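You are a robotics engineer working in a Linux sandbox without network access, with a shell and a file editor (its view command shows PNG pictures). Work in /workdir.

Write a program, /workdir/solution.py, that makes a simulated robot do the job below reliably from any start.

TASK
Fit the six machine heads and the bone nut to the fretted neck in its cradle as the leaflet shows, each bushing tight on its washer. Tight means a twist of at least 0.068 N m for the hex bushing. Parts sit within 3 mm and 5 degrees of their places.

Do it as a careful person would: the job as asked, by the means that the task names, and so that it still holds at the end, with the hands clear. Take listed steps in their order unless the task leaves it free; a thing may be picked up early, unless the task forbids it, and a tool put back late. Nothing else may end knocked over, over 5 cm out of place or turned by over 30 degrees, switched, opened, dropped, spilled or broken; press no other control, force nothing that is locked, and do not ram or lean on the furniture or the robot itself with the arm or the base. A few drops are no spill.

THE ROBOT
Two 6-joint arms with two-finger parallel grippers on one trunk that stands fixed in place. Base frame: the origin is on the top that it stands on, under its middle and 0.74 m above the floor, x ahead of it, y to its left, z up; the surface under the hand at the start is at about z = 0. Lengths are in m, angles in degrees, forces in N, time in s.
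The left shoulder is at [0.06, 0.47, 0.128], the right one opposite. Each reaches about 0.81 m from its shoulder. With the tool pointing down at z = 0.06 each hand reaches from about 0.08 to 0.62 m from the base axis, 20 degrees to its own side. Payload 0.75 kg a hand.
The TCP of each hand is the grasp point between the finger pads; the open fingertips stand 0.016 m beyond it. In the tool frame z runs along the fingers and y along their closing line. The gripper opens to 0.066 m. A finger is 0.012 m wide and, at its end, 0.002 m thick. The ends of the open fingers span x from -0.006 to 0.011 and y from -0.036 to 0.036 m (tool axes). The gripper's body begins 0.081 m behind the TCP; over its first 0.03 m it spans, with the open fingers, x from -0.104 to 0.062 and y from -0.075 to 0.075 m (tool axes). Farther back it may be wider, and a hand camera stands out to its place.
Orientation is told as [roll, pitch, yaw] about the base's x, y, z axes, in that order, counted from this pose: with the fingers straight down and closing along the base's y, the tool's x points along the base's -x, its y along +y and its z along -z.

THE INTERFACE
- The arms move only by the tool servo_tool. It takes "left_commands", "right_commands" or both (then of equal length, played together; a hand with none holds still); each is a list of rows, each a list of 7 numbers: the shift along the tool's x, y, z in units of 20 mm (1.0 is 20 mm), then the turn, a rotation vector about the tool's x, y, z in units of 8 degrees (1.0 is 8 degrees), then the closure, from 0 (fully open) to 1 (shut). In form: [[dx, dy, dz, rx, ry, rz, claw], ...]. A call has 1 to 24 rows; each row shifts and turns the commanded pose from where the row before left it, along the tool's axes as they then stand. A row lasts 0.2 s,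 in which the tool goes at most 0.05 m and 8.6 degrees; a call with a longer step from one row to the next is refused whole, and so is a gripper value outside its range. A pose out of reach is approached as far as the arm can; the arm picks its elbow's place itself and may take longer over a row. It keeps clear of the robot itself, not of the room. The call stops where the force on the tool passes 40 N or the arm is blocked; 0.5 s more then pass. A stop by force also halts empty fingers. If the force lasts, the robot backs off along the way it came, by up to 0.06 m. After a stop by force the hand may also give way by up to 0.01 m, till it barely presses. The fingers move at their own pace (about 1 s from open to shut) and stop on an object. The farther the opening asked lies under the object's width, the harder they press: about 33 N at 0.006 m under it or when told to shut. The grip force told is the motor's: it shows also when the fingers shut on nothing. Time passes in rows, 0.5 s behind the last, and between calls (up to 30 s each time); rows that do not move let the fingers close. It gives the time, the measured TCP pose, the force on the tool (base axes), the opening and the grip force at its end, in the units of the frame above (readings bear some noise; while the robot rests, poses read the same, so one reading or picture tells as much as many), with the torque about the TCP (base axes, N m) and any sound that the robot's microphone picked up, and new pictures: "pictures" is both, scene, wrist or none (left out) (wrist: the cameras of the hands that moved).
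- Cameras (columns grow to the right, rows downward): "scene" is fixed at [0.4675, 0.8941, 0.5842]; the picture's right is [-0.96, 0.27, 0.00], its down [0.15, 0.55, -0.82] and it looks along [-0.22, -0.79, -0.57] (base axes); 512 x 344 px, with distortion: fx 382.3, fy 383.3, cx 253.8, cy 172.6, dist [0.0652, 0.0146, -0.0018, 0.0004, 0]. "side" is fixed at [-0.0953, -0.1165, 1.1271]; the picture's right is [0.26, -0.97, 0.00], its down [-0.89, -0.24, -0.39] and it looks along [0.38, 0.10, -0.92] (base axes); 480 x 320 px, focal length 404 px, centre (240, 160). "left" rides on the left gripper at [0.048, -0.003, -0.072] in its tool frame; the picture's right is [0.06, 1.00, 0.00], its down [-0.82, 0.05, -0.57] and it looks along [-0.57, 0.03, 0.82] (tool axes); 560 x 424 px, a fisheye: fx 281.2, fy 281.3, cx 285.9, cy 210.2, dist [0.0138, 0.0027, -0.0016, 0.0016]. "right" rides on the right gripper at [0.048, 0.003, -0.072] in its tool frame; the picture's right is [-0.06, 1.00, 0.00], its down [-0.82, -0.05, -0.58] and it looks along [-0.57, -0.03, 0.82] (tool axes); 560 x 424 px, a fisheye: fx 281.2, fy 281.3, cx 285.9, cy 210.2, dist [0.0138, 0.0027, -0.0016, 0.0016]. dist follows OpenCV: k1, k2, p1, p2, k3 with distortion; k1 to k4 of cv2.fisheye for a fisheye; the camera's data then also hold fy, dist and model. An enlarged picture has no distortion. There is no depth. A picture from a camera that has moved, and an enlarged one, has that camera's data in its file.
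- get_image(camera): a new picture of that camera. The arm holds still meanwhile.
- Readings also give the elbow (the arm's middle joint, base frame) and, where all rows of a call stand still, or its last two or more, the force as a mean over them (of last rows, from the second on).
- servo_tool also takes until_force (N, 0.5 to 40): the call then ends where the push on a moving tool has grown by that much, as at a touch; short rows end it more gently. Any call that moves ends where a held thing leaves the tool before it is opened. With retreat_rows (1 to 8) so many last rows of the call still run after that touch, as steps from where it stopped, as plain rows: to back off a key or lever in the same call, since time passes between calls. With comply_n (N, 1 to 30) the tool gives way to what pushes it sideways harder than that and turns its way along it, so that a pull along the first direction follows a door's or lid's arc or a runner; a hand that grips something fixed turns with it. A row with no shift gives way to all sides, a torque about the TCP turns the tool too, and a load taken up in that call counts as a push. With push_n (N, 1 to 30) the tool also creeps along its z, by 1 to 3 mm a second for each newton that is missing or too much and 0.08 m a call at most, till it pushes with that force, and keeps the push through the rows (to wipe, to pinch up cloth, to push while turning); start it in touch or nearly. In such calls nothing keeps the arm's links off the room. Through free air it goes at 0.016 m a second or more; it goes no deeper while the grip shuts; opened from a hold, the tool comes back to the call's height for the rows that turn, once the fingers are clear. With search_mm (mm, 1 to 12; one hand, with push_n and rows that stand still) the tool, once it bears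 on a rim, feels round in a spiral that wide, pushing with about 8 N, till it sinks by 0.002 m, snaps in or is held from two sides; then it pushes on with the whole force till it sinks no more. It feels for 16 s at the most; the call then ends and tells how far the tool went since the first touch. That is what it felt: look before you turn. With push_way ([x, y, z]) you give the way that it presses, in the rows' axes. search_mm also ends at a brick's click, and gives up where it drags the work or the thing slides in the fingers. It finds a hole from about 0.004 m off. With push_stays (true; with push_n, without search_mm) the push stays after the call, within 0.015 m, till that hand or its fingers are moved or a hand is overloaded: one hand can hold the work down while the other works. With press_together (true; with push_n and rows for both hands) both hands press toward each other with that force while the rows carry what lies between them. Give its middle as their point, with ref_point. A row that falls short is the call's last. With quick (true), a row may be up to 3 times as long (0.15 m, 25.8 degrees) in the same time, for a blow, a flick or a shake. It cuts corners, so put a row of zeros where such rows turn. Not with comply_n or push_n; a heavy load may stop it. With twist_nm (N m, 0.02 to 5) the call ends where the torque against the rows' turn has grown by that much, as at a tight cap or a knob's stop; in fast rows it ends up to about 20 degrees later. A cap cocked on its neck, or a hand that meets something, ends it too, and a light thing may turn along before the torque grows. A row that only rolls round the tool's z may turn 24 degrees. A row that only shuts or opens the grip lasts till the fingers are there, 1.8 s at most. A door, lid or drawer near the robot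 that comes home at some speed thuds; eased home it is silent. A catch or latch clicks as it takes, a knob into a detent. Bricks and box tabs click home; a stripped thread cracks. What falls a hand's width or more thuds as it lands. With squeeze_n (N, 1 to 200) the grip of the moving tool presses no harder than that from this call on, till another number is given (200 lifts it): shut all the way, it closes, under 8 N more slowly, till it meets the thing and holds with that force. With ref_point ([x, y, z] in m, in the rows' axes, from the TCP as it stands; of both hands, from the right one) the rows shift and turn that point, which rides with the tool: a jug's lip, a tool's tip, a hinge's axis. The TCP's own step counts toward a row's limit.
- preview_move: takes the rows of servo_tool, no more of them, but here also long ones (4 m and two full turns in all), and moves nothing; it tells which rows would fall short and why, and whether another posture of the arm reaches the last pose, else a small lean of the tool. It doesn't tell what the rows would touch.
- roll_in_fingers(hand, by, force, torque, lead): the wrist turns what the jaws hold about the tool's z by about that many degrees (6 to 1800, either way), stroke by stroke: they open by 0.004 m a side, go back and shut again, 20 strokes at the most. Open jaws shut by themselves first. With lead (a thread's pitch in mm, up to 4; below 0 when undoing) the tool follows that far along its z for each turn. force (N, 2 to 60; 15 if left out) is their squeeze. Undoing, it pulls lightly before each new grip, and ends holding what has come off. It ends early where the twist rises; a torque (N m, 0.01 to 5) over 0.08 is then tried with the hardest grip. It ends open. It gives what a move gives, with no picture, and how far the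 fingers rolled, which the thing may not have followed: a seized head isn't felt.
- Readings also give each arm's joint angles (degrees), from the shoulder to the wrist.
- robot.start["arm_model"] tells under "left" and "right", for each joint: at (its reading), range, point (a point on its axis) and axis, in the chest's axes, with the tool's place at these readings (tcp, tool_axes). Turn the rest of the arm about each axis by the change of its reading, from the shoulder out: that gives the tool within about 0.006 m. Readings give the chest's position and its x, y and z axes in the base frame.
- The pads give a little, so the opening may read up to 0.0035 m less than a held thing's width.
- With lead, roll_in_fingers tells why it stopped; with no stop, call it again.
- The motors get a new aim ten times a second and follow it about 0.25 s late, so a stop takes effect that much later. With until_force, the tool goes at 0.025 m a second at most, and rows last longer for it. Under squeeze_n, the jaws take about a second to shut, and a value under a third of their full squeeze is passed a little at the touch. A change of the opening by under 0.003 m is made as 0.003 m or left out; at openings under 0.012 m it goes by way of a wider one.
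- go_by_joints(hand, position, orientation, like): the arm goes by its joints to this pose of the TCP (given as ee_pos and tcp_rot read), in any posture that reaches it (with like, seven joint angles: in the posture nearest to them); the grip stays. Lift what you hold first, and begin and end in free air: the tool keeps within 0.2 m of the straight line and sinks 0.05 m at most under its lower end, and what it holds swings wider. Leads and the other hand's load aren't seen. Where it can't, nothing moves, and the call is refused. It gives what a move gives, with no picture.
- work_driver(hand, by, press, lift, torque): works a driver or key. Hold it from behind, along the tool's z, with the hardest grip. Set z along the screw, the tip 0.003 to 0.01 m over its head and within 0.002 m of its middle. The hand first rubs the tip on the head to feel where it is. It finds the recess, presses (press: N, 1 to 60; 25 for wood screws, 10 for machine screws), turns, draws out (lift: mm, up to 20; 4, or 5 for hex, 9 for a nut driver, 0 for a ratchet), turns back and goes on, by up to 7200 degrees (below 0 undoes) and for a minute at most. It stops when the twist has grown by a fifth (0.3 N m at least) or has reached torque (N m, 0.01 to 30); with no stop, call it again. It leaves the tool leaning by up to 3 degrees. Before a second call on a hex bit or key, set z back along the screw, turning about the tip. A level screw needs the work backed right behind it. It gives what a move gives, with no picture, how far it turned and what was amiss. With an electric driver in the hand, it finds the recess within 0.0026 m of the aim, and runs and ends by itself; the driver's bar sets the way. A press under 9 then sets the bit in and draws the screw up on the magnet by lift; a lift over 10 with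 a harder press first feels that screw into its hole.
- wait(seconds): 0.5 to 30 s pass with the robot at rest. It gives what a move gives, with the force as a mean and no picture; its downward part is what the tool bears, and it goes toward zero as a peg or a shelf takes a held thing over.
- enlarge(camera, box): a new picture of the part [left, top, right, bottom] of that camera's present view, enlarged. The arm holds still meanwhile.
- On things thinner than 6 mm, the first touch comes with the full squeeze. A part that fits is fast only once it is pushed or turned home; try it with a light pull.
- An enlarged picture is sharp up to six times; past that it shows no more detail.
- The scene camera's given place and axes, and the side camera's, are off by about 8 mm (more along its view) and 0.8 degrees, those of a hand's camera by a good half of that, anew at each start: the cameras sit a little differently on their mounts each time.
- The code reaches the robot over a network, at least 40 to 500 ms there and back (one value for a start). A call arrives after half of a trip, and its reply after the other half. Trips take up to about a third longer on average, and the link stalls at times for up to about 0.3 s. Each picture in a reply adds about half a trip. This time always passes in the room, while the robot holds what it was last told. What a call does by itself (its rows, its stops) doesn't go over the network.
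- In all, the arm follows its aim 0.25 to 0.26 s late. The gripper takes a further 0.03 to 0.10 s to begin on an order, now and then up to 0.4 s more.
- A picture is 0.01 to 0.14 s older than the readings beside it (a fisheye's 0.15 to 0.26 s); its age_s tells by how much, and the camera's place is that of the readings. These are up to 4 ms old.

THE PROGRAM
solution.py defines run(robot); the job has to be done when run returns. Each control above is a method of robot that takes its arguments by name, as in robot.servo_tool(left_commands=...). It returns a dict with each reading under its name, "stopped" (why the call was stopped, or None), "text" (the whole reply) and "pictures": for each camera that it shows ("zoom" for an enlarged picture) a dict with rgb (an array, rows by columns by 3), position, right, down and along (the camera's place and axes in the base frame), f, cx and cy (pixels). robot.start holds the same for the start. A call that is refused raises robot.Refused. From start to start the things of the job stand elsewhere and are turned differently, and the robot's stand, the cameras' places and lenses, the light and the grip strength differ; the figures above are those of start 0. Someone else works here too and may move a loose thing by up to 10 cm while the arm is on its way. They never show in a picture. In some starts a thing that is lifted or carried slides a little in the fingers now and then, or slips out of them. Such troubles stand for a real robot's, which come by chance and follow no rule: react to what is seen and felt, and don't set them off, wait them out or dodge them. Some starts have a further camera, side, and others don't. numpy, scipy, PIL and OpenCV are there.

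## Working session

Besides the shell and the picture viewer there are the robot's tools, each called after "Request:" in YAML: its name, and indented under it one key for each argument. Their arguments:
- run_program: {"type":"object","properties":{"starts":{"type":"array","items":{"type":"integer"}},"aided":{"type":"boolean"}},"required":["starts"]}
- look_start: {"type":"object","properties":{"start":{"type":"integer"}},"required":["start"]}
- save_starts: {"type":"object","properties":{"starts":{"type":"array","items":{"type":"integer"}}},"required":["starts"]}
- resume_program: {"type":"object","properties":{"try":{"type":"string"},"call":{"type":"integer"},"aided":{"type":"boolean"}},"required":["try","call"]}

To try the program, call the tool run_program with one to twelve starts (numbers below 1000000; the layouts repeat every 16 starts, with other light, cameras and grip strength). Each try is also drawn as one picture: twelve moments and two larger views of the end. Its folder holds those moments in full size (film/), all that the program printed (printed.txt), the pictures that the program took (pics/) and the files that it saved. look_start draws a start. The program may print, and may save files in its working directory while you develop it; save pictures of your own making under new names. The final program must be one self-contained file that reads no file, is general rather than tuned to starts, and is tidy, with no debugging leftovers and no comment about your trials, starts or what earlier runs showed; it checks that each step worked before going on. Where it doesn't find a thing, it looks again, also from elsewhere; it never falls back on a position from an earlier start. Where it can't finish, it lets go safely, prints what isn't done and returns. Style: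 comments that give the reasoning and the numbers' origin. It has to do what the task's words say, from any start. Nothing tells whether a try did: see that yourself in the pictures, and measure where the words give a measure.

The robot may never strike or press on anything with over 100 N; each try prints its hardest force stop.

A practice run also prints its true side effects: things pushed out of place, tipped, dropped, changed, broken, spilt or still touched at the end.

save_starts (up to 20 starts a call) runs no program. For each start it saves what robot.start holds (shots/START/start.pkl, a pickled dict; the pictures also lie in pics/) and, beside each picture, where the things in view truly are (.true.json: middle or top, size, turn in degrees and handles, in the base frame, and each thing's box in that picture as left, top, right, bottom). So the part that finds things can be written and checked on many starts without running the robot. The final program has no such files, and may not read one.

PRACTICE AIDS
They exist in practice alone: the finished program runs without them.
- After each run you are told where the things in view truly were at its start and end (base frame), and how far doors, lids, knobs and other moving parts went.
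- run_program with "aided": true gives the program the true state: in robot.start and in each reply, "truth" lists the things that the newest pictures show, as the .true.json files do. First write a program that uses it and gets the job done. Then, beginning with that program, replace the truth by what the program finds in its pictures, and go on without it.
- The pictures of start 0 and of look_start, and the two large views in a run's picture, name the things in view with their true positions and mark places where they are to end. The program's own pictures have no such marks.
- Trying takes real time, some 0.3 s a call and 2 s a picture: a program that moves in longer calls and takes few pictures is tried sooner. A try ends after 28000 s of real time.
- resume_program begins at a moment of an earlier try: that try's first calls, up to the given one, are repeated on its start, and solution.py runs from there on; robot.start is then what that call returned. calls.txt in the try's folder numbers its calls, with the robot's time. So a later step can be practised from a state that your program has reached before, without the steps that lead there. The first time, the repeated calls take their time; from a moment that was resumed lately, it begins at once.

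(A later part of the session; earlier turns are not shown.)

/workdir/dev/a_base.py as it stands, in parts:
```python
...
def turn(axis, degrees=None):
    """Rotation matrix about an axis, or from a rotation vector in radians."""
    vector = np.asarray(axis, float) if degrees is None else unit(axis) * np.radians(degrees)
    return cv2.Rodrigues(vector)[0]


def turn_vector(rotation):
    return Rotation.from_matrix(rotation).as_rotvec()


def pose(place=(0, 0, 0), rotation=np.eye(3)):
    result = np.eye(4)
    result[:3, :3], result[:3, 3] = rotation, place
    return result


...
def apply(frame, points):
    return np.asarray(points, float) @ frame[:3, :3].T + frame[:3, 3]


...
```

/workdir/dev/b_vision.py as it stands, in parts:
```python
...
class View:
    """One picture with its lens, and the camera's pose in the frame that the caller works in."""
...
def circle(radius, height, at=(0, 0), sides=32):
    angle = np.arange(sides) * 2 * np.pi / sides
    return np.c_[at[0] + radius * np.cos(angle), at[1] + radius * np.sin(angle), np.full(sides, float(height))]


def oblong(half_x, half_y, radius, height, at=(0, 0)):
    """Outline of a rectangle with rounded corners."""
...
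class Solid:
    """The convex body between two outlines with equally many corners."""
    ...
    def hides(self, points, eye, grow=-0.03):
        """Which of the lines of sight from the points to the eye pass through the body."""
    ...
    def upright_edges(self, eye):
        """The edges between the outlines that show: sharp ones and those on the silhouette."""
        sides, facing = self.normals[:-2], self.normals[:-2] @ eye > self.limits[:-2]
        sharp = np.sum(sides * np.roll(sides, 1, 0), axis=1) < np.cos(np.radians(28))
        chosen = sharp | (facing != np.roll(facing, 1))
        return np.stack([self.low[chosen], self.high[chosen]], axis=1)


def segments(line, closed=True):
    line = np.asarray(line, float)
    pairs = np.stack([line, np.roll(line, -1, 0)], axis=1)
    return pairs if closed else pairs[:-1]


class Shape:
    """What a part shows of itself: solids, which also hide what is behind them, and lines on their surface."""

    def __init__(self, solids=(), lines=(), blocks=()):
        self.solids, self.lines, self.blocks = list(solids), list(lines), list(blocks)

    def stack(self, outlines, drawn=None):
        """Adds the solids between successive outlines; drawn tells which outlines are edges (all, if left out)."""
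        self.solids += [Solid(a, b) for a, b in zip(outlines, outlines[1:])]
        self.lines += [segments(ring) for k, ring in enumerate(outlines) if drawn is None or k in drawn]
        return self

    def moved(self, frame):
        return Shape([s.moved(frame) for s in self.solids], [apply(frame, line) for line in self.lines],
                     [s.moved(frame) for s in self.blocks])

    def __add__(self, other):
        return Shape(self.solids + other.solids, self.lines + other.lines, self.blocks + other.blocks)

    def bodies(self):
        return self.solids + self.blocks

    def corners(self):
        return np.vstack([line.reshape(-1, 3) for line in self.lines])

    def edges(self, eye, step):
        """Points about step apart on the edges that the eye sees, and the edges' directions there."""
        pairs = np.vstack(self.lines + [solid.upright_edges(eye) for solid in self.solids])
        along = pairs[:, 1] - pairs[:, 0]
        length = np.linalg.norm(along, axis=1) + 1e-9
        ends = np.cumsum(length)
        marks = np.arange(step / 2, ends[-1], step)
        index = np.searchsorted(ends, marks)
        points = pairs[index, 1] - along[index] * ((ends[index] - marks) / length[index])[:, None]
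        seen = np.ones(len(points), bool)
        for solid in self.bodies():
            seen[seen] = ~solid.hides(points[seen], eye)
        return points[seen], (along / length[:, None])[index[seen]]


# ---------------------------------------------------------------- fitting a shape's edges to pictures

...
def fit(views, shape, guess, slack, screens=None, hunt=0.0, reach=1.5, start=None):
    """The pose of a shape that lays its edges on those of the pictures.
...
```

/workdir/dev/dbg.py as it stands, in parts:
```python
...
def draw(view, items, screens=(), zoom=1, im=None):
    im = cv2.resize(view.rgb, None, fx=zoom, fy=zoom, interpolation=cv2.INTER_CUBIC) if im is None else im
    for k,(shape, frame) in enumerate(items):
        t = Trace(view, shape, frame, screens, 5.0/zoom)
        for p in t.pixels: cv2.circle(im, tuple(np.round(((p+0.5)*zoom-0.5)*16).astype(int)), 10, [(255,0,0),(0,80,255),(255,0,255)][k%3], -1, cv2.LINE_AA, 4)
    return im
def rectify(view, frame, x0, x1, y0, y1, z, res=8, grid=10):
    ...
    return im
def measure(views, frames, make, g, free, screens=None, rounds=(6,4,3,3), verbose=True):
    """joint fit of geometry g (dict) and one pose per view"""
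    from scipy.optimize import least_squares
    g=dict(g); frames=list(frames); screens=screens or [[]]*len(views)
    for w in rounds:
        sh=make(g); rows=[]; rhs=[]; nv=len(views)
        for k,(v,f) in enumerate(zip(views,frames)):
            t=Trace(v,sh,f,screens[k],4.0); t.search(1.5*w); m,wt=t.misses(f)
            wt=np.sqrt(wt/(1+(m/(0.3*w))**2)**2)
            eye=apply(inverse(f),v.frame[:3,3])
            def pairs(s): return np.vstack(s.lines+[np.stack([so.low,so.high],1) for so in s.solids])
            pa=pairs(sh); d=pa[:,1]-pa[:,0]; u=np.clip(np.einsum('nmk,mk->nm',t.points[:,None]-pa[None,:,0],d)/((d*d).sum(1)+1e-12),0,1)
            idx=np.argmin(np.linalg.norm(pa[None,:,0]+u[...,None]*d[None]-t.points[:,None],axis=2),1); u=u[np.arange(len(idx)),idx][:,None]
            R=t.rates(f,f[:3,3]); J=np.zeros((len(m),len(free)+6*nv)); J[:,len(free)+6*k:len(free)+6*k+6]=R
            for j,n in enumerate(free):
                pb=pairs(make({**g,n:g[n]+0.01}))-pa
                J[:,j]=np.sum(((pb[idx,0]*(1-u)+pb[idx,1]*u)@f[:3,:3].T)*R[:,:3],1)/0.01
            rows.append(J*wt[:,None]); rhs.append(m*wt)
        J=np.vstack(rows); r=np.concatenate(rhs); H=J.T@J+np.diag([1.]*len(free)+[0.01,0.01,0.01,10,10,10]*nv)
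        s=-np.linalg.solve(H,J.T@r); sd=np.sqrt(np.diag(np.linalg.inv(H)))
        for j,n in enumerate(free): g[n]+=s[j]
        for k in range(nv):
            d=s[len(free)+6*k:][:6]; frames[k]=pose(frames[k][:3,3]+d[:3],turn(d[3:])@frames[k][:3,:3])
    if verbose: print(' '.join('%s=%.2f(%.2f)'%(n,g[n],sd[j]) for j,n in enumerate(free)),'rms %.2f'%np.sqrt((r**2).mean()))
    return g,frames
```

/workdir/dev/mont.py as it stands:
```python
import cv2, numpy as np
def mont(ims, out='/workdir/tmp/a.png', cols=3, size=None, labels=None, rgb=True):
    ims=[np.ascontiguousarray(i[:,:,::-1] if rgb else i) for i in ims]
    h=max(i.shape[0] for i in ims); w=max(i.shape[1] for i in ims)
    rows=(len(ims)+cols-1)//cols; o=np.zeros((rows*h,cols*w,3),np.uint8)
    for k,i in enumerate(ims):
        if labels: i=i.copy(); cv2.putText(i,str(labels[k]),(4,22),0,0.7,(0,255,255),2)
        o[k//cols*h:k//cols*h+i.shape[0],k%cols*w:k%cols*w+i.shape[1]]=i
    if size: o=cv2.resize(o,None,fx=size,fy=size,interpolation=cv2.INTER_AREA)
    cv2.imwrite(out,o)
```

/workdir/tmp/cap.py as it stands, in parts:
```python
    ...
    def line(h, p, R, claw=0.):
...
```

View /workdir/tmp/a.png

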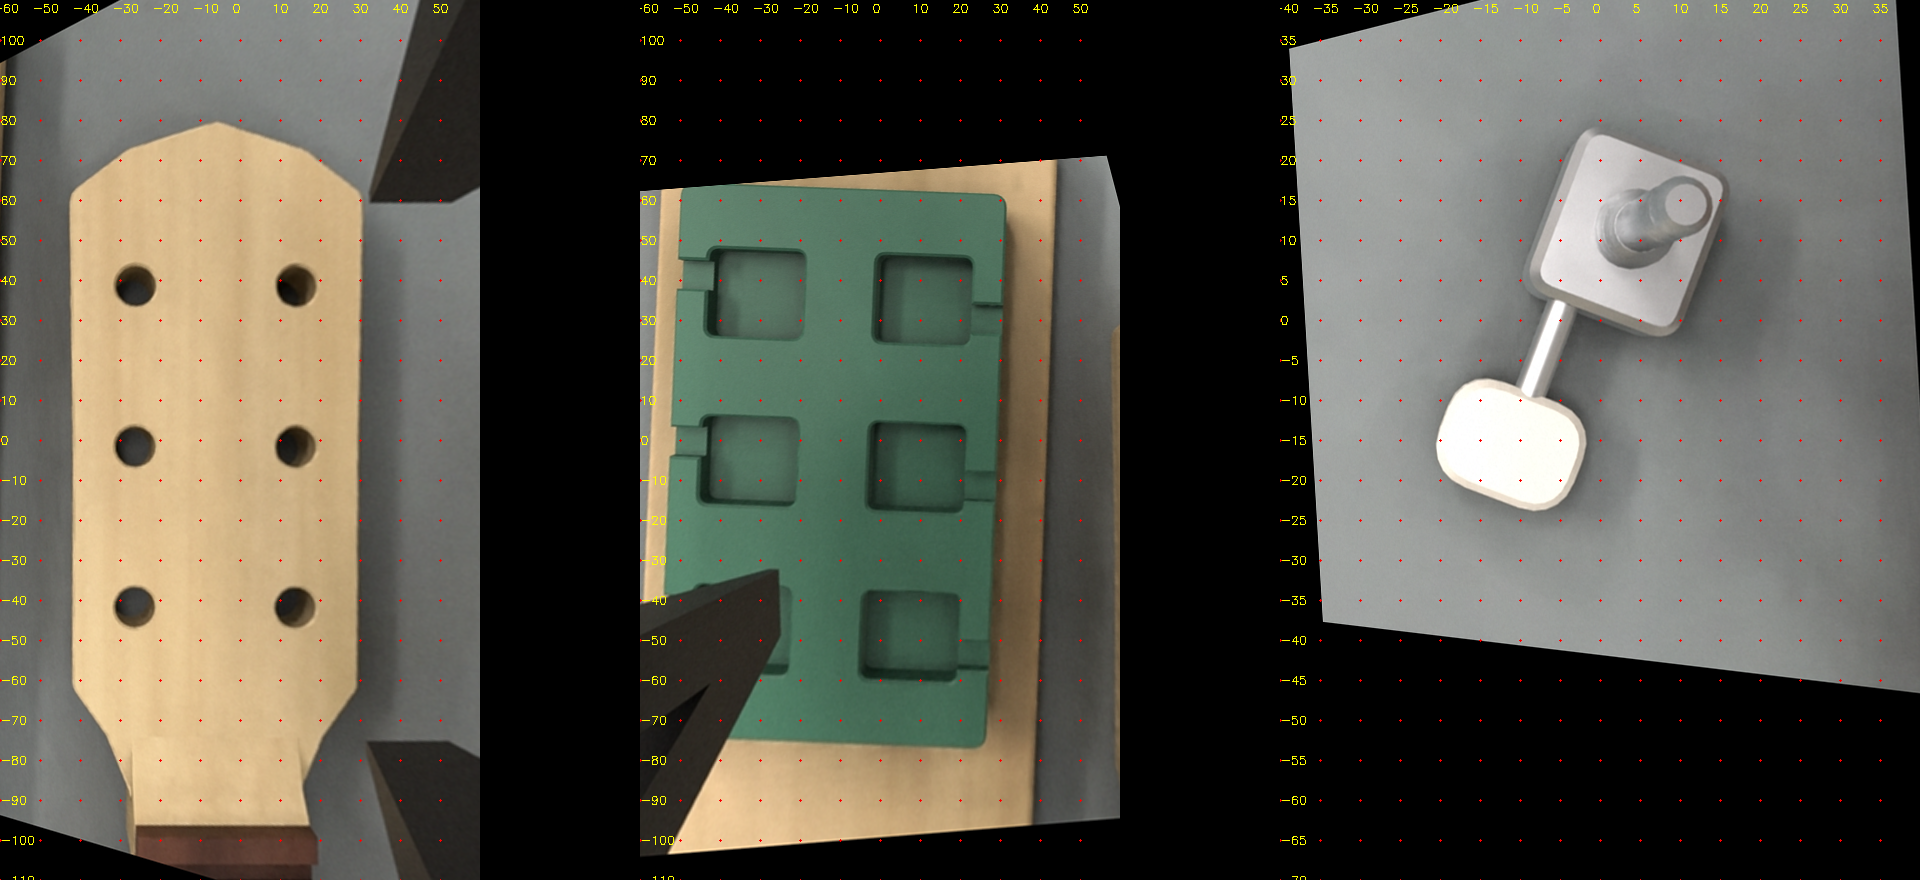

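```bash
cd /workdir; cat > tmp/geo1.py <<'EOF'
exec(open('/workdir/dev/dbg.py').read())
L=pickle.load(open('runs/006_start0/log.pkl','rb'))
def rod(r,x0,x1,y,z):
    c=circle(r,0,sides=16); return Solid(np.c_[np.full(16,x0),y+c[:,0],z+c[:,1]],np.c_[np.full(16,x1),y+c[:,0],z+c[:,1]])
def head(g):
    s=Shape()
    c=g['c']
    s.stack([oblong(g['hx'],g['hy'],g['hr'],g['h0']),oblong(g['hx'],g['hy'],g['hr'],g['h']-g['cz']),oblong(g['hx']-c,g['hy']-c,g['hr']-c,g['h'])])
    s.stack([circle(g['cr'],g['h']),circle(g['cr'],g['ch']),circle(g['pr'],g['ch2']),circle(g['pr'],g['w0']),circle(g['wr'],g['w1']),circle(g['pr'],g['w2']),circle(g['pr'],g['w3']),circle(g['tr'],g['top'])],drawn=[0,7])
    at=(g['bx'],g['by']); c=g['bc']
    s.stack([oblong(g['bhx'],g['bhy'],g['br'],g['b0'],at),oblong(g['bhx'],g['bhy'],g['br'],g['b1']-c,at),oblong(g['bhx']-c,g['bhy']-c,g['br']-c,g['b1'],at)])
    s.solids.append(rod(g['sr'],g['hx'],g['bx']-g['bhx'],g['by'],g['sz']))
    return s
g=dict(hx=11,hy=10,hr=2.5,h0=0.5,h=10,c=0.8,cz=0.8,cr=4,ch=13,ch2=14,pr=3,w0=32,wr=2.3,w1=34,w2=37,w3=38,tr=1.8,top=40,bx=30,by=-3.5,bhx=7,bhy=9,br=5,b0=3,b1=8,bc=0.7,sr=1.7,sz=5)
views=[View(L[i]['pic']) for i in (8,9,10,11)]
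F=pose((383,211,0),turn(Z,251))
fr=[fit([v],head(g),F,(8,8,5,3,3,5),hunt=15,reach=2) for v in views]
for f in fr: print(f.share,f.frame[:3,3],np.degrees(turn_vector(f.frame[:3,:3]@F[:3,:3].T)))
fr=[f.frame for f in fr]
free=[k for k in g if k not in('top','h0')]
for _ in range(2): g,fr=measure(views,fr,head,g,free,rounds=(10,8,6,4,3,3))
for f in fr: print(f[:3,3],np.degrees(turn_vector(f[:3,:3]@F[:3,:3].T)))
mont([draw(v,[(head(g),f)],zoom=2)[100:1000,100:1020] for v,f in zip(views,fr)],cols=2,size=0.8)
EOF
python3 tmp/geo1.py
```

```text
0.5852155654152795 [378.34 209.99   0.85] [-0.25  0.71 -1.78]
0.5961701036458462 [377.25 207.92   1.2 ] [-0.1  -2.12 -1.12]
0.5329194513189031 [378.88 215.98   2.68] [-0.74 -0.51 -2.38]
0.45462188268789694 [377.73 210.68  -0.01] [ 1.72  0.94 -2.03]
hx=10.90(0.02) hy=9.91(0.02) hr=3.20(0.06) h=9.78(0.71) c=0.77(1.00) cz=-0.34(0.71) cr=3.86(0.06) ch=12.19(0.86) ch2=13.46(0.99) pr=2.98(0.01) w0=32.92(0.18) wr=2.21(0.04) w1=35.06(0.13) w2=37.11(0.19) w3=38.58(0.11) tr=1.99(0.02) bx=29.64(0.04) by=-3.65(0.05) bhx=6.96(0.02) bhy=9.04(0.03) br=5.08(0.06) b0=3.21(0.06) b1=8.19(0.06) bc=0.98(0.02) sr=1.61(0.02) sz=5.18(0.05) rms 0.27
hx=10.89(0.02) hy=9.91(0.02) hr=3.19(0.06) h=9.78(0.71) c=0.77(1.00) cz=-0.35(0.71) cr=4.14(0.08) ch=11.25(0.33) ch2=13.13(0.29) pr=2.98(0.01) w0=32.96(0.19) wr=2.21(0.04) w1=35.03(0.12) w2=37.10(0.18) w3=38.59(0.10) tr=1.99(0.02) bx=29.62(0.04) by=-3.93(0.05) bhx=6.97(0.02) bhy=8.94(0.02) br=5.14(0.05) b0=3.32(0.06) b1=8.35(0.05) bc=1.02(0.01) sr=1.63(0.02) sz=5.33(0.05) rms 0.24
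[378.   209.8    3.48] [ 0.09  0.03 -1.79]
[375.38 208.45   2.3 ] [ 0.52 -0.23 -1.32]
[379.12 216.52   3.1 ] [-0.83 -0.63 -1.58]
[377.77 210.76  -0.06] [ 0.62 -0.27 -1.62]
```

View /workdir/tmp/a.png

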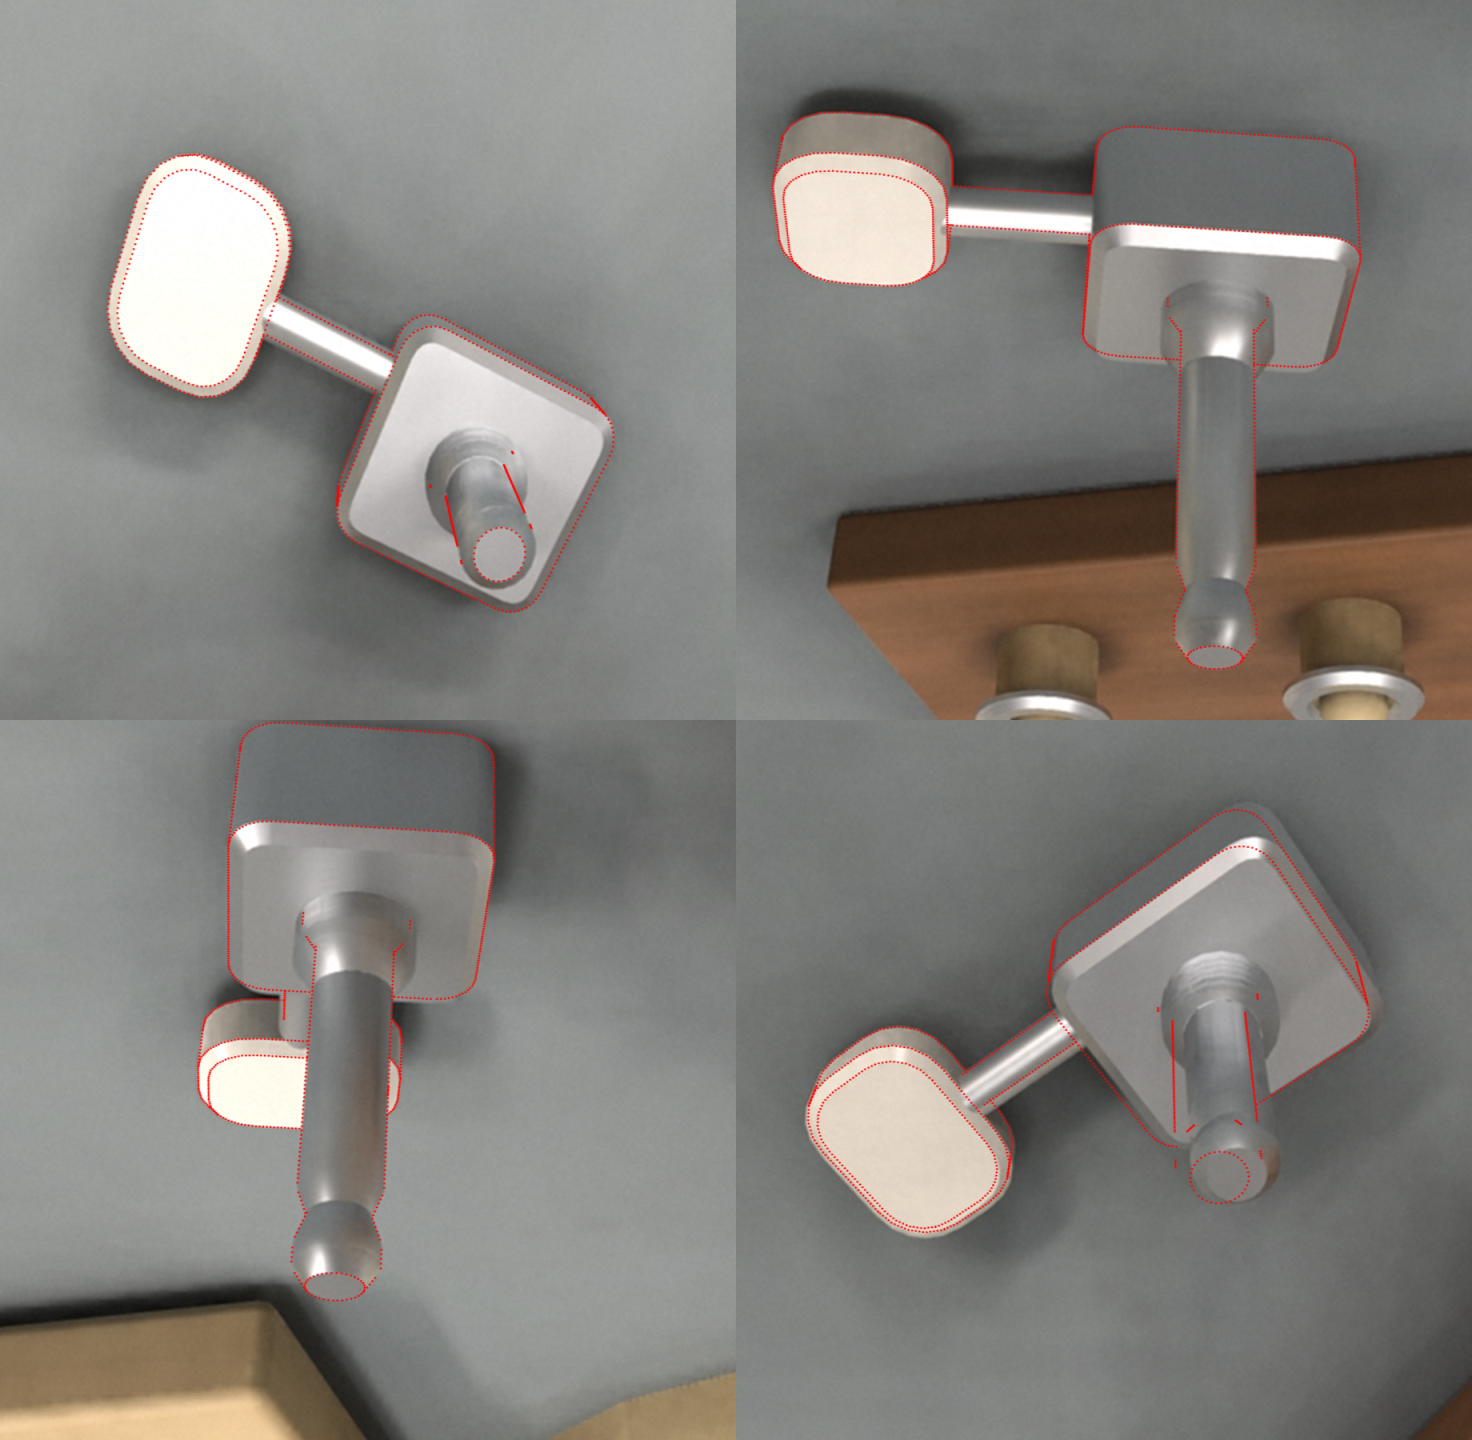

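```bash
cd /workdir; python3 - <<'EOF'
s=open('tmp/geo1.py').read()
s=s.replace("g=dict(hx=11,hy=10,hr=2.5,h0=0.5,h=10,c=0.8,cz=0.8,cr=4,ch=13,ch2=14,pr=3,w0=32,wr=2.3,w1=34,w2=37,w3=38,tr=1.8,top=40,bx=30,by=-3.5,bhx=7,bhy=9,br=5,b0=3,b1=8,bc=0.7,sr=1.7,sz=5)","g=dict(hx=11,hy=10,hr=3,h0=0.5,h=11,c=1,cz=1,cr=4.5,ch=14,ch2=16,pr=3,w0=33,wr=2.2,w1=35,w2=37.2,w3=38.7,tr=2,top=40.2,bx=30,by=-4,bhx=7,bhy=9,br=5,b0=3.5,b1=8.5,bc=1,sr=1.65,sz=5.5)")
s=s.replace("not in('top','h0')","not in('bx','h')").replace("F=pose((383,211,0),turn(Z,251))","F=pose((378,211,2),turn(Z,249.4))").replace("size=0.8","size=0.5").replace("(10,8,6,4,3,3)","(6,4,3,3)")
open('tmp/geo1.py','w').write(s)
EOF
python3 tmp/geo1.py | tail -9
cat > tmp/geo2.py <<'EOF'
exec(open('/workdir/dev/dbg.py').read())
L=pickle.load(open('runs/006_start0/log.pkl','rb'))
def nest(g):
    s=Shape(); z=22
    s.stack([oblong(g['nx'],g['ny'],g['nr'],g['zb'],(0,g['no'])),oblong(g['nx'],g['ny'],g['nr'],z,(0,g['no']))])
    for sx in (-1,1):
        for y in (-40,0,40):
            at=(sx*g['px'],y)
            for ring in (oblong(g['ox'],g['oy'],g['or'],z+.05,at),):
                seg=segments(ring); 
                # split the outer side at the groove
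                keep=~((sx*seg[:,:,0]>g['px']+g['ox']-0.01).all(1)); s.lines.append(seg[keep])
            for d in (-1,1): s.lines.append(np.array([[[sx*(g['px']+g['ox']),y-sx*g['gy']+d*g['gw'],z+.05],[sx*g['nx'],y-sx*g['gy']+d*g['gw'],z+.05]]]))
    s.lines.append(segments([[-g['cx'],-200,g['zb']],[-g['cx'],g['cy'],g['zb']],[g['cx'],g['cy'],g['zb']],[g['cx'],-200,g['zb']]],False))
    return s
g=dict(nx=40,ny=66,no=0,nr=3,zb=12,px=20,ox=12,oy=11,gy=4,gw=3.5,cx=51.5,cy=80); g['or']=3
views=[View(L[i]['pic']) for i in (18,19,20,21,22)]
F=pose((294,49,0),turn(Z,-2))
fr=[fit([v],nest(g),F,(8,8,8,3,3,5),hunt=15,reach=3) for v in views]
for f in fr: print(f.share,f.frame[:3,3],np.degrees(turn_vector(f.frame[:3,:3]@F[:3,:3].T)))
fr=[f.frame for f in fr]
g,fr=measure(views[:4],fr[:4],nest,g,list(g),rounds=(10,8,6,4,3,3))
for f in fr: print(f[:3,3],np.degrees(turn_vector(f[:3,:3]@F[:3,:3].T)))
f4=fit([views[4]],nest(g),fr[0],(8,8,8,1,1,1),hunt=15,reach=2).frame
mont([draw(v,[(nest(g),f)]) for v,f in zip(views,fr+[f4])]+[rectify(views[1],fr[1],5,45,-20,20,22,14,2)],'tmp/b.png',cols=3)
EOF
python3 tmp/geo2.py
```

```text
0.8651168443236643 [376.69 208.17   1.35] [ 0.77  0.3  -0.21]
0.7742714840711006 [378.76 215.47   2.27] [-0.35 -0.8   0.06]
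0.780842600105917 [377.85 211.86   1.62] [-0.08 -0.11 -0.16]
hx=11.04(0.01) hy=10.04(0.01) hr=3.25(0.04) h0=-0.02(0.03) c=1.22(0.01) cz=1.27(0.02) cr=4.71(0.01) ch=13.46(0.35) ch2=16.64(0.28) pr=3.02(0.01) w0=32.84(0.16) wr=2.24(0.05) w1=34.95(0.13) w2=37.05(0.16) w3=38.58(0.10) tr=2.00(0.02) top=40.00(0.03) by=-4.00(0.04) bhx=7.05(0.01) bhy=9.05(0.01) br=5.23(0.04) b0=2.87(0.05) b1=7.97(0.04) bc=1.03(0.01) sr=1.63(0.02) sz=4.90(0.04) rms 0.19
hx=11.04(0.01) hy=10.04(0.01) hr=3.25(0.04) h0=-0.02(0.03) c=1.22(0.01) cz=1.27(0.02) cr=4.71(0.01) ch=14.19(0.27) ch2=16.53(0.23) pr=3.02(0.01) w0=32.85(0.20) wr=2.24(0.05) w1=34.98(0.13) w2=37.02(0.16) w3=38.58(0.11) tr=2.00(0.02) top=40.00(0.03) by=-4.00(0.04) bhx=7.05(0.01) bhy=9.05(0.01) br=5.24(0.04) b0=2.87(0.05) b1=7.97(0.04) bc=1.03(0.01) sr=1.64(0.02) sz=4.90(0.04) rms 0.19
[378.33 209.98   2.14] [ 0.12 -0.01 -0.15]
[377.05 208.01   1.59] [ 0.5  -0.24  0.16]
[378.6  215.03   2.35] [-0.78 -0.65  0.05]
[377.88 211.8    2.04] [-0.3  -0.26 -0.14]
0.5677232334558953 [294.96  47.27  -0.23] [ 0.45 -1.88 -0.13]
0.5337658644215422 [294.15  47.99   2.87] [-1.1  -1.16  0.07]
0.46140162943257607 [296.83  44.63   3.19] [0.67 0.   0.1 ]
0.4527080481013949 [292.29  46.01   3.89] [-0.44 -1.07  0.02]
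0.6629646075185262 [293.29  49.67   1.03] [2.66 2.74 0.3 ]
nx=39.81(0.03) ny=66.54(0.07) no=-0.12(0.07) nr=4.39(0.24) zb=9.86(0.05) px=20.26(0.05) ox=11.63(0.05) oy=10.38(0.02) gy=4.20(0.04) gw=3.57(0.04) cx=52.13(0.04) cy=80.71(0.15) or=2.42(0.13) rms 0.27
[294.14  47.25   2.62] [ 0.07 -0.47 -0.2 ]
[294.37  49.27   4.11] [-1.07 -0.99  0.14]
[296.44  44.21   3.53] [ 0.91 -0.09  0.28]
[291.84  47.04   4.72] [-0.45 -1.38  0.02]
```

View /workdir/tmp/b.png

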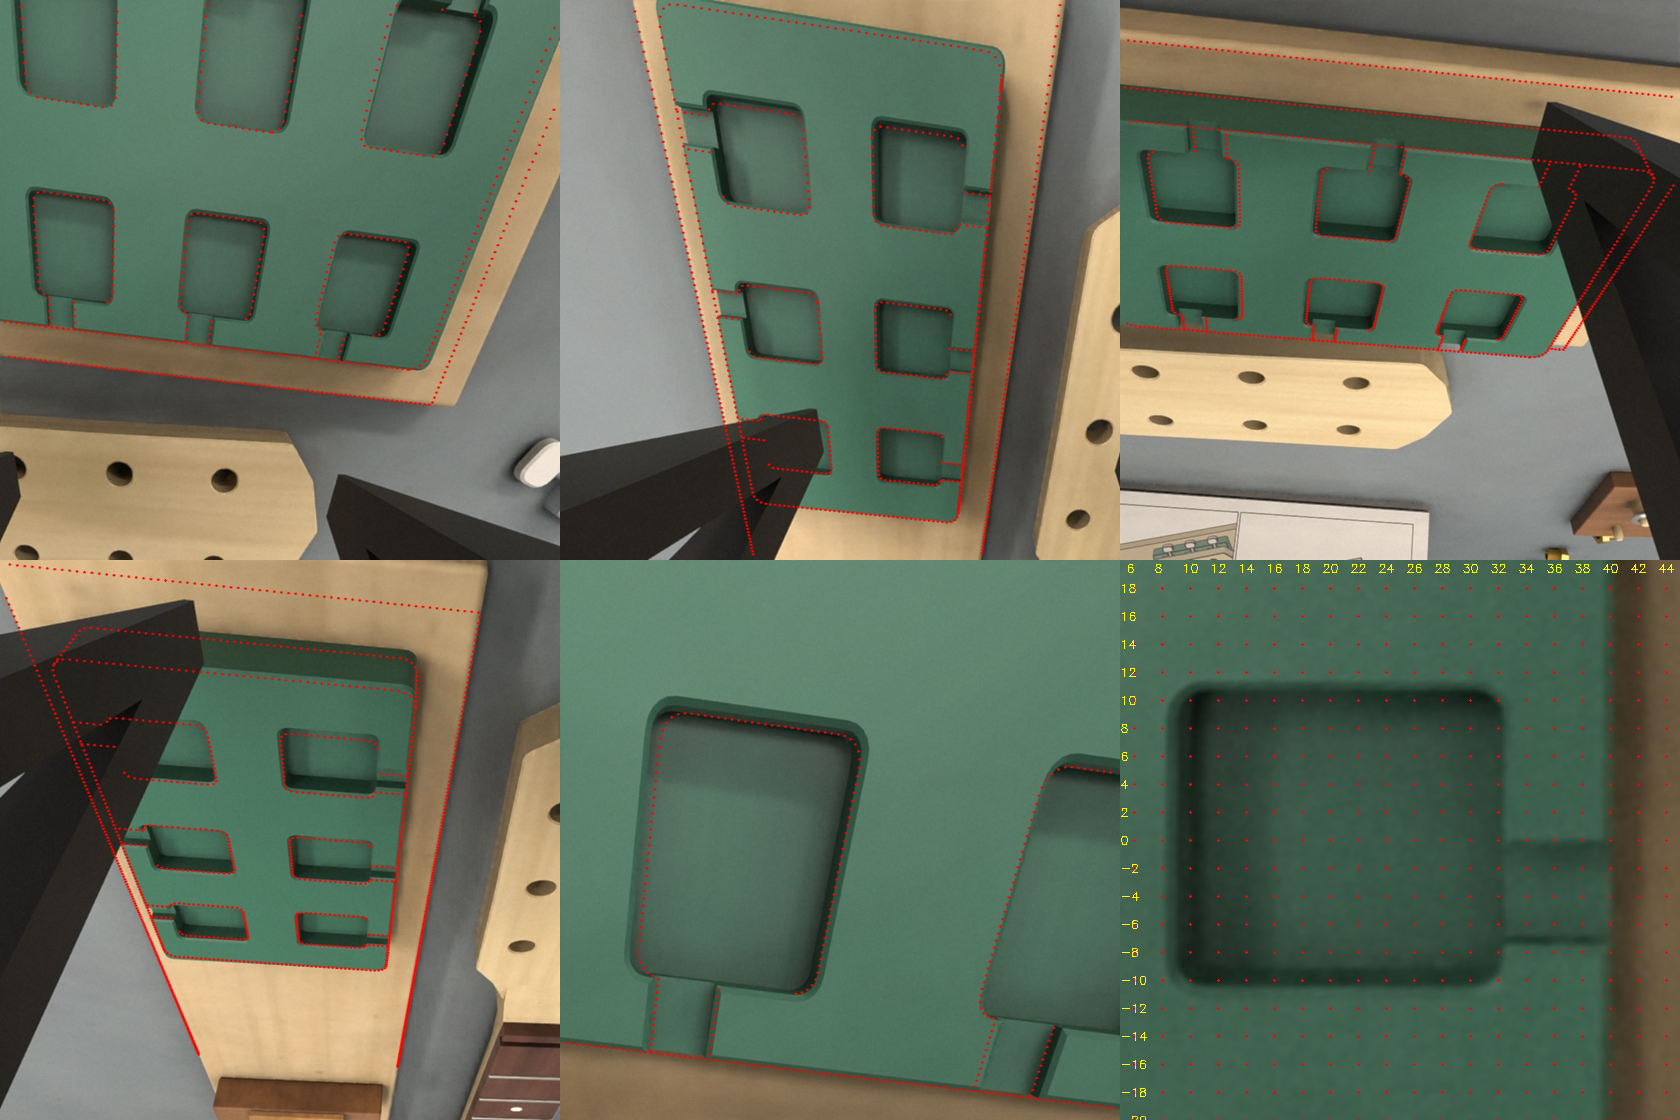

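```bash
cd /workdir; python3 - <<'EOF'
s=open('dev/b_vision.py').read()
old=s[s.index("class Shape:"):s.index("# ---------------------------------------------------------------- fitting")]
new='''class Shape:
    """What a part shows of itself: solids, which also hide what is behind them, and lines on their surface.

    Blocks only hide. A line may have a facing: it then shows only to an eye on that side.
    """

    def __init__(self, solids=(), lines=(), facings=(), blocks=()):
        self.solids, self.lines, self.facings, self.blocks = list(solids), list(lines), list(facings), list(blocks)

    def draw(self, pairs, facing=(0, 0, 0)):
        pairs = np.asarray(pairs, float).reshape(-1, 2, 3)
        self.lines.append(pairs)
        self.facings.append(np.broadcast_to(np.asarray(facing, float), (len(pairs), 3)))
        return self

    def stack(self, outlines, drawn=None):
        """Adds the solids between successive outlines; drawn tells which outlines are edges (all, if left out)."""
        self.solids += [Solid(a, b) for a, b in zip(outlines, outlines[1:])]
        for k in range(len(outlines)) if drawn is None else drawn:
            self.draw(segments(outlines[k]))
        return self

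    def hollow(self, outlines, skip=None):
        """Adds the outlines of a recess, from the rim down: each shows where the wall above it faces the eye."""
        for k, ring in enumerate(outlines):
            pairs = segments(ring)
            facing = np.zeros((len(pairs), 3))
            if k:
                facing = np.cross(pairs[:, 1] - pairs[:, 0], ring - outlines[k - 1])
                facing *= np.sign(np.sum(facing[:, :2] * (ring.mean(0) - pairs.mean(1))[:, :2], axis=1))[:, None]
            keep = np.ones(len(pairs), bool) if skip is None else ~skip(pairs)
            self.draw(pairs[keep], facing[keep])
        return self

    def moved(self, frame):
        return Shape([s.moved(frame) for s in self.solids], [apply(frame, line) for line in self.lines],
                     [facing @ frame[:3, :3].T for facing in self.facings], [s.moved(frame) for s in self.blocks])

    def __add__(self, other):
        return Shape(self.solids + other.solids, self.lines + other.lines, self.facings + other.facings,
                     self.blocks + other.blocks)

    def bodies(self):
        return self.solids + self.blocks

    def corners(self):
        return np.vstack([line.reshape(-1, 3) for line in self.lines])

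    def edges(self, eye, step):
        """Points about step apart on the edges that the eye sees, and the edges' directions there."""
        pairs = np.vstack(self.lines)
        pairs = pairs[np.sum(np.vstack(self.facings) * (eye - pairs[:, 0]), axis=1) >= 0]
        pairs = np.vstack([pairs] + [solid.upright_edges(eye) for solid in self.solids])
        along = pairs[:, 1] - pairs[:, 0]
        length = np.linalg.norm(along, axis=1) + 1e-9
        ends = np.cumsum(length)
        marks = np.arange(step / 2, ends[-1], step)
        index = np.searchsorted(ends, marks)
        points = pairs[index, 1] - along[index] * ((ends[index] - marks) / length[index])[:, None]
        seen = np.ones(len(points), bool)
        for solid in self.bodies():
            seen[seen] = ~solid.hides(points[seen], eye)
        return points[seen], (along / length[:, None])[index[seen]]


'''
open('dev/b_vision.py','w').write(s.replace(old,new))
EOF
cat > tmp/geo2.py <<'EOF'
exec(open('/workdir/dev/dbg.py').read())
L=pickle.load(open('runs/006_start0/log.pkl','rb'))
def nest(g):
    s=Shape(); z=22; c=g['c']
    s.draw(segments(oblong(g['nx'],g['ny'],g['nr'],z,(0,g['no']))))
    r=oblong(g['nx'],g['ny'],g['nr'],g['zb'],(0,g['no'])); p=segments(r); s.draw(p,np.cross(p[:,1]-p[:,0],Z))
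    for sx in (-1,1):
        for y in (-40,0,40):
            at=(sx*g['px'],y)
            s.hollow([oblong(g['ox']+c,g['oy']+c,g['or']+c,z,at),oblong(g['ox'],g['oy'],g['or'],z-g['cz'],at),oblong(g['ox'],g['oy'],g['or'],z-g['dep'],at)])
            for d in (-1,1): s.draw([[sx*(g['px']+g['ox']+c),y-sx*g['gy']+d*g['gw'],z-.5],[sx*g['nx'],y-sx*g['gy']+d*g['gw'],z-.5]])
    s.draw(segments([[-g['cx'],-200,g['zb']],[-g['cx'],g['cy'],g['zb']],[g['cx'],g['cy'],g['zb']],[g['cx'],-200,g['zb']]],False))
    return s
g=dict(nx=40,ny=68,no=0,nr=3,zb=10,px=20,ox=11.4,oy=10.4,gy=4,gw=3.5,cx=52,cy=88,c=1,cz=1,dep=6); g['or']=2.5
views=[View(L[i]['pic']) for i in (18,19,20,21,22)]
F=pose((294,47,3),turn(Z,-2))
fr=[fit([v],nest(g),F,(8,8,8,1,1,1),hunt=15,reach=2) for v in views]
for f in fr: print(f.share,f.frame[:3,3],np.degrees(turn_vector(f.frame[:3,:3]@F[:3,:3].T)))
fr=[f.frame for f in fr]
g,fr=measure(views,fr,nest,g,list(g),rounds=(10,8,6,4,3,3))
fr=[fit([v],nest(g),F,(8,8,8,1,1,1),hunt=15,reach=2).frame for v in views]
g,fr=measure(views,fr,nest,g,list(g),rounds=(6,4,3,3))
for f in fr: print(f[:3,3],np.degrees(turn_vector(f[:3,:3]@F[:3,:3].T)))
mont([draw(v,[(nest(g),f)]) for v,f in zip(views,fr)][:4],'tmp/b.png',cols=2)
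EOF
python3 tmp/geo2.py
```

```text
0.6330891100674395 [293.98  47.24   3.49] [-0.17 -0.32 -0.23]
0.49444854242629754 [293.83  48.99   2.78] [ 0.01 -0.21 -0.43]
0.511403227472818 [295.01  43.11   5.61] [ 0.08 -0.14 -0.44]
0.49225234152905634 [291.95  47.49   4.92] [-0.15 -0.54  0.03]
0.6561759787008241 [294.59  48.2    4.01] [ 0.05 -0.77 -0.2 ]
nx=39.41(0.02) ny=66.55(0.05) no=0.36(0.05) nr=3.98(0.23) zb=9.56(0.04) px=19.82(0.02) ox=11.29(0.01) oy=10.35(0.01) gy=3.87(0.02) gw=3.70(0.02) cx=51.23(0.03) cy=87.48(0.08) c=0.63(0.01) cz=0.65(0.03) dep=5.40(0.04) or=2.18(0.05) rms 0.30
nx=39.26(0.02) ny=66.21(0.05) no=0.41(0.04) nr=4.34(0.22) zb=9.42(0.04) px=19.76(0.02) ox=11.22(0.01) oy=10.31(0.01) gy=3.85(0.02) gw=3.68(0.02) cx=51.06(0.03) cy=87.40(0.10) c=0.61(0.01) cz=0.49(0.03) dep=5.20(0.03) or=2.04(0.05) rms 0.29
[294.58  47.58   5.51] [-0.27 -1.39 -0.28]
[294.45  49.49   5.6 ] [-0.98  0.41 -0.01]
[294.38  43.16   5.68] [ 0.17 -0.29 -0.41]
[292.72  50.3    7.11] [-0.43 -0.54  0.01]
[294.51  47.47   6.57] [-0.71  0.24 -0.21]
```

View /workdir/tmp/b.png

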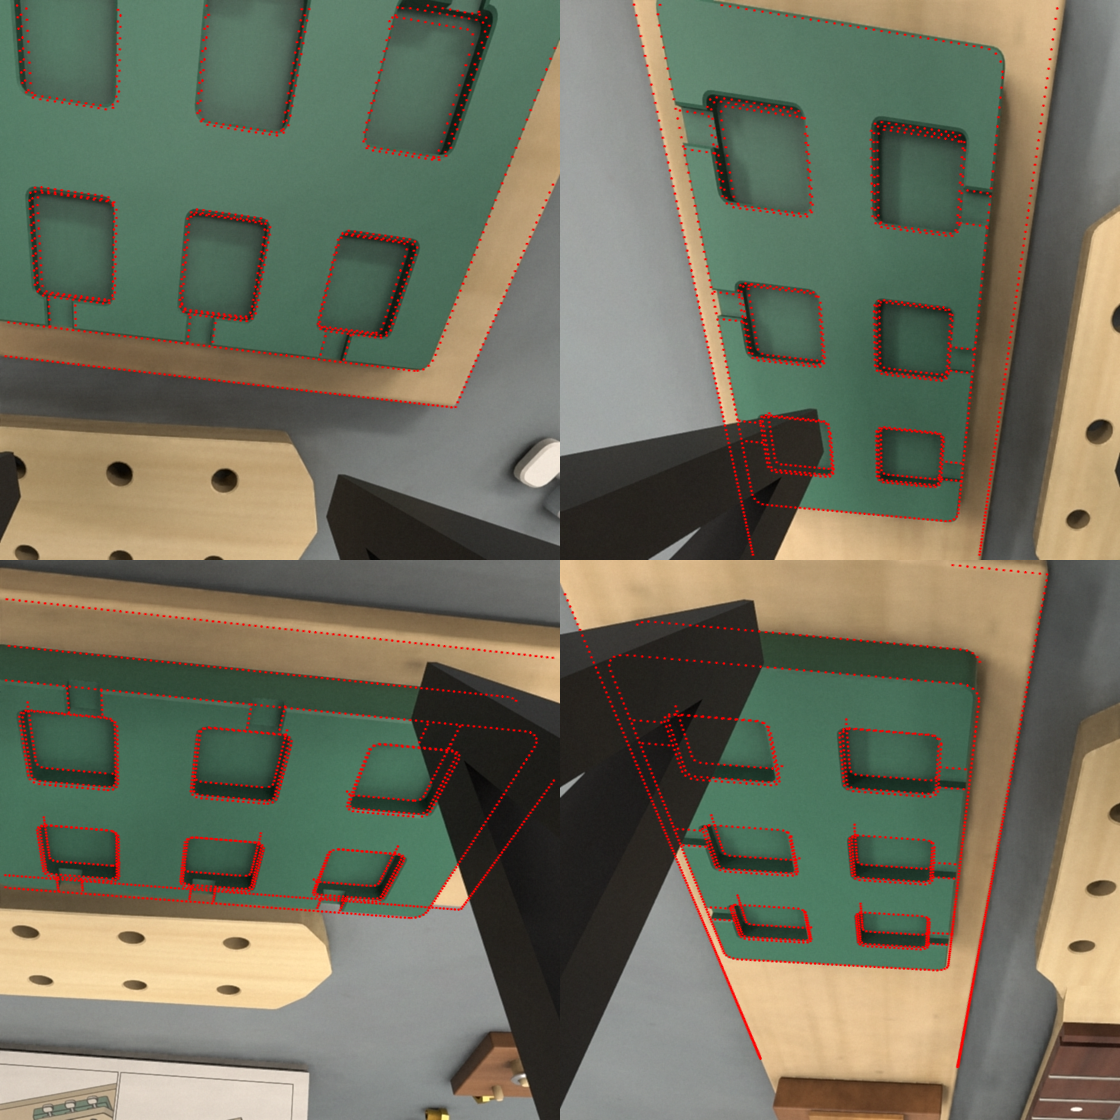

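```bash
cd /workdir; python3 - <<'EOF'
s=open('tmp/geo2.py').read()
s=s.replace("for y in (-40,0,40)","for y in (-g['p0'],0,g['p1'])").replace("g=dict(nx=40,ny=68,","g=dict(p0=41.5,p1=41.5,nx=40.3,ny=68.5,").replace("px=20,","px=20.3,").replace("list(g)","[k for k in g if k!='cx']").replace("pose((294,47,3)","pose((294,48,2)").replace("'tmp/b.png',cols=2","'tmp/b.png',cols=2,size=0.8")
s=s.replace("g,fr=measure(views,fr,nest,g,[k for k in g if k!='cx'],rounds=(10,8,6,4,3,3))","g,fr=measure(views,fr,nest,g,['p0','p1','px','nx','ny','no','cy','zb'],rounds=(14,12,10,8,6,4,3,3))")
open('tmp/geo2.py','w').write(s)
EOF
python3 tmp/geo2.py
cat > tmp/geo3.py <<'EOF'
exec(open('/workdir/dev/dbg.py').read())
L=pickle.load(open('runs/006_start0/log.pkl','rb'))
def hs(g):
    s=Shape(); z=15
    for sx in (-1,1):
        for y in (-g['p0'],0,g['p1']):
            s.hollow([circle(g['r']+g['c'],z,(sx*g['px'],y)),circle(g['r'],z-g['c'],(sx*g['px'],y))])
    half=[(g['x0'],g['y0']),(g['x1'],g['y1']),(g['x2'],g['y2']),(g['x3'],g['y3']),(g['x4'],g['y4'])]
    pts=half+[(0,g['yt'])]+[(-x,y) for x,y in half[::-1]]
    s.draw(segments([(x,y,z) for x,y in pts],False))
    p=segments([(x,y,g['zb']) for x,y in pts[1:-1]],False); s.draw(p,np.cross(p[:,1]-p[:,0],Z))
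    return s
g=dict(p0=40,p1=40,px=20,r=4.9,c=0.5,x0=22,y0=-84,x1=27,y1=-73,x2=35.5,y2=-60,x3=36.5,y3=63,x4=22,y4=74.5,yt=81,zb=1)
idx=(23,24,25,26,27,18,20)
views=[View(L[i]['pic']) for i in idx]
F=pose((403.5,18.5,0),turn(Z,0))
fr=[fit([v],hs(g),F,(8,8,8,1,1,2),hunt=15,reach=2) for v in views]
for f in fr: print(f.share,f.frame[:3,3],np.degrees(turn_vector(f.frame[:3,:3]@F[:3,:3].T)))
fr=[f.frame for f in fr]
use=[0,1]
g,f2=measure([views[i] for i in use],[fr[i] for i in use],hs,g,[k for k in g if k not in('px','zb')],rounds=(10,8,6,4,3,3))
fr=[fit([v],hs(g),f2[0],(8,8,8,1,1,1),hunt=15,reach=2).frame for v in views]
g,fr=measure(views,fr,hs,g,[k for k in g if k not in('px',)],rounds=(6,4,3,3))
for f in fr: print(f[:3,3],np.degrees(turn_vector(f[:3,:3]@F[:3,:3].T)))
pickle.dump((g,fr),open('tmp/hs.pkl','wb'))
mont([draw(v,[(hs(g),f)]) for v,f in zip(views,fr)][:6],'tmp/a.png',cols=3,size=0.8)
EOF
python3 tmp/geo3.py
```

```text
0.6824898672365856 [294.49  48.16   1.3 ] [ 1.15 -2.06  0.02]
0.5649253691256433 [293.34  48.83   1.42] [-0.12  0.56 -0.38]
0.5182695432687975 [295.41  43.76   4.15] [ 0.35  0.77 -0.03]
0.558912684130702 [291.96  46.22   4.54] [-0.42 -0.76  0.02]
0.6025014903195014 [294.25  46.6    3.71] [-2.18 -0.8  -0.42]
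p0=41.03(0.04) p1=41.31(0.03) px=20.34(0.02) nx=40.22(0.02) ny=67.50(0.05) no=0.94(0.05) cy=89.02(0.08) zb=9.20(0.04) rms 0.30
p0=40.91(0.03) p1=41.19(0.03) nx=40.01(0.02) ny=67.47(0.05) no=0.69(0.05) nr=3.15(0.31) zb=9.13(0.04) px=20.28(0.01) ox=11.47(0.01) oy=10.55(0.01) gy=4.02(0.03) gw=3.60(0.02) cy=88.81(0.09) c=0.76(0.01) cz=0.64(0.03) dep=5.48(0.03) or=2.49(0.05) rms 0.29
[294.51  47.96   2.16] [ 0.27 -1.77 -0.14]
[293.73  48.67   2.62] [-1.66  0.18 -0.14]
[296.39  43.42   4.11] [ 0.62 -0.22 -0.04]
[291.93  47.83   5.61] [-0.23 -0.71  0.03]
[294.36  48.56   1.08] [ 0.73 -1.38 -0.11]
0.9363957597173145 [403.85  18.52  -0.2 ] [ 0.12 -0.01 -0.13]
0.9541666666666667 [403.58  21.76  -0.17] [-0.47  0.01 -0.07]
0.7894736842105263 [404.54  21.87   1.58] [ 1.14 -0.41 -0.35]
0.6951219512195121 [402.78  18.7    0.47] [ 0.08 -0.83  0.53]
0.7863247863247863 [409.2   19.91   0.  ] [-0.06  0.42 -0.48]
0.9086431195976838 [402.41  16.47   0.45] [-0.1  -0.21  0.06]
0.8191243682632744 [402.19  13.09  -1.41] [0.55 0.01 0.11]
p0=40.04(0.11) p1=40.02(0.09) r=4.84(0.03) c=0.00(0.04) x0=22.17(0.42) y0=-84.08(0.93) x1=27.00(0.37) y1=-72.30(0.65) x2=35.27(0.09) y2=-60.40(0.30) x3=36.26(0.08) y3=63.13(0.19) x4=21.95(0.33) y4=74.05(0.22) yt=81.00(0.18) rms 0.22
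p0=40.17(0.08) p1=40.21(0.08) r=4.95(0.01) c=0.00(0.01) x0=22.07(0.39) y0=-84.04(0.93) x1=26.94(0.10) y1=-72.19(0.21) x2=35.37(0.03) y2=-60.19(0.12) x3=36.41(0.07) y3=63.51(0.15) x4=22.09(0.29) y4=74.43(0.18) yt=81.45(0.15) zb=1.18(0.13) rms 0.25
[403.81  18.38  -0.05] [-0.2  -0.32 -0.18]
[403.6   21.61  -0.19] [-0.7  -0.2  -0.07]
[404.23  22.26   1.36] [-0.09 -0.37 -0.08]
[402.38  20.06   0.78] [-0.6  -0.53  0.22]
[409.59  20.48   1.92] [-0.53 -0.22 -0.33]
[402.61  16.45  -0.49] [ 0.02 -0.22  0.09]
[403.07  13.03  -1.96] [ 0.66 -0.19  0.27]
```

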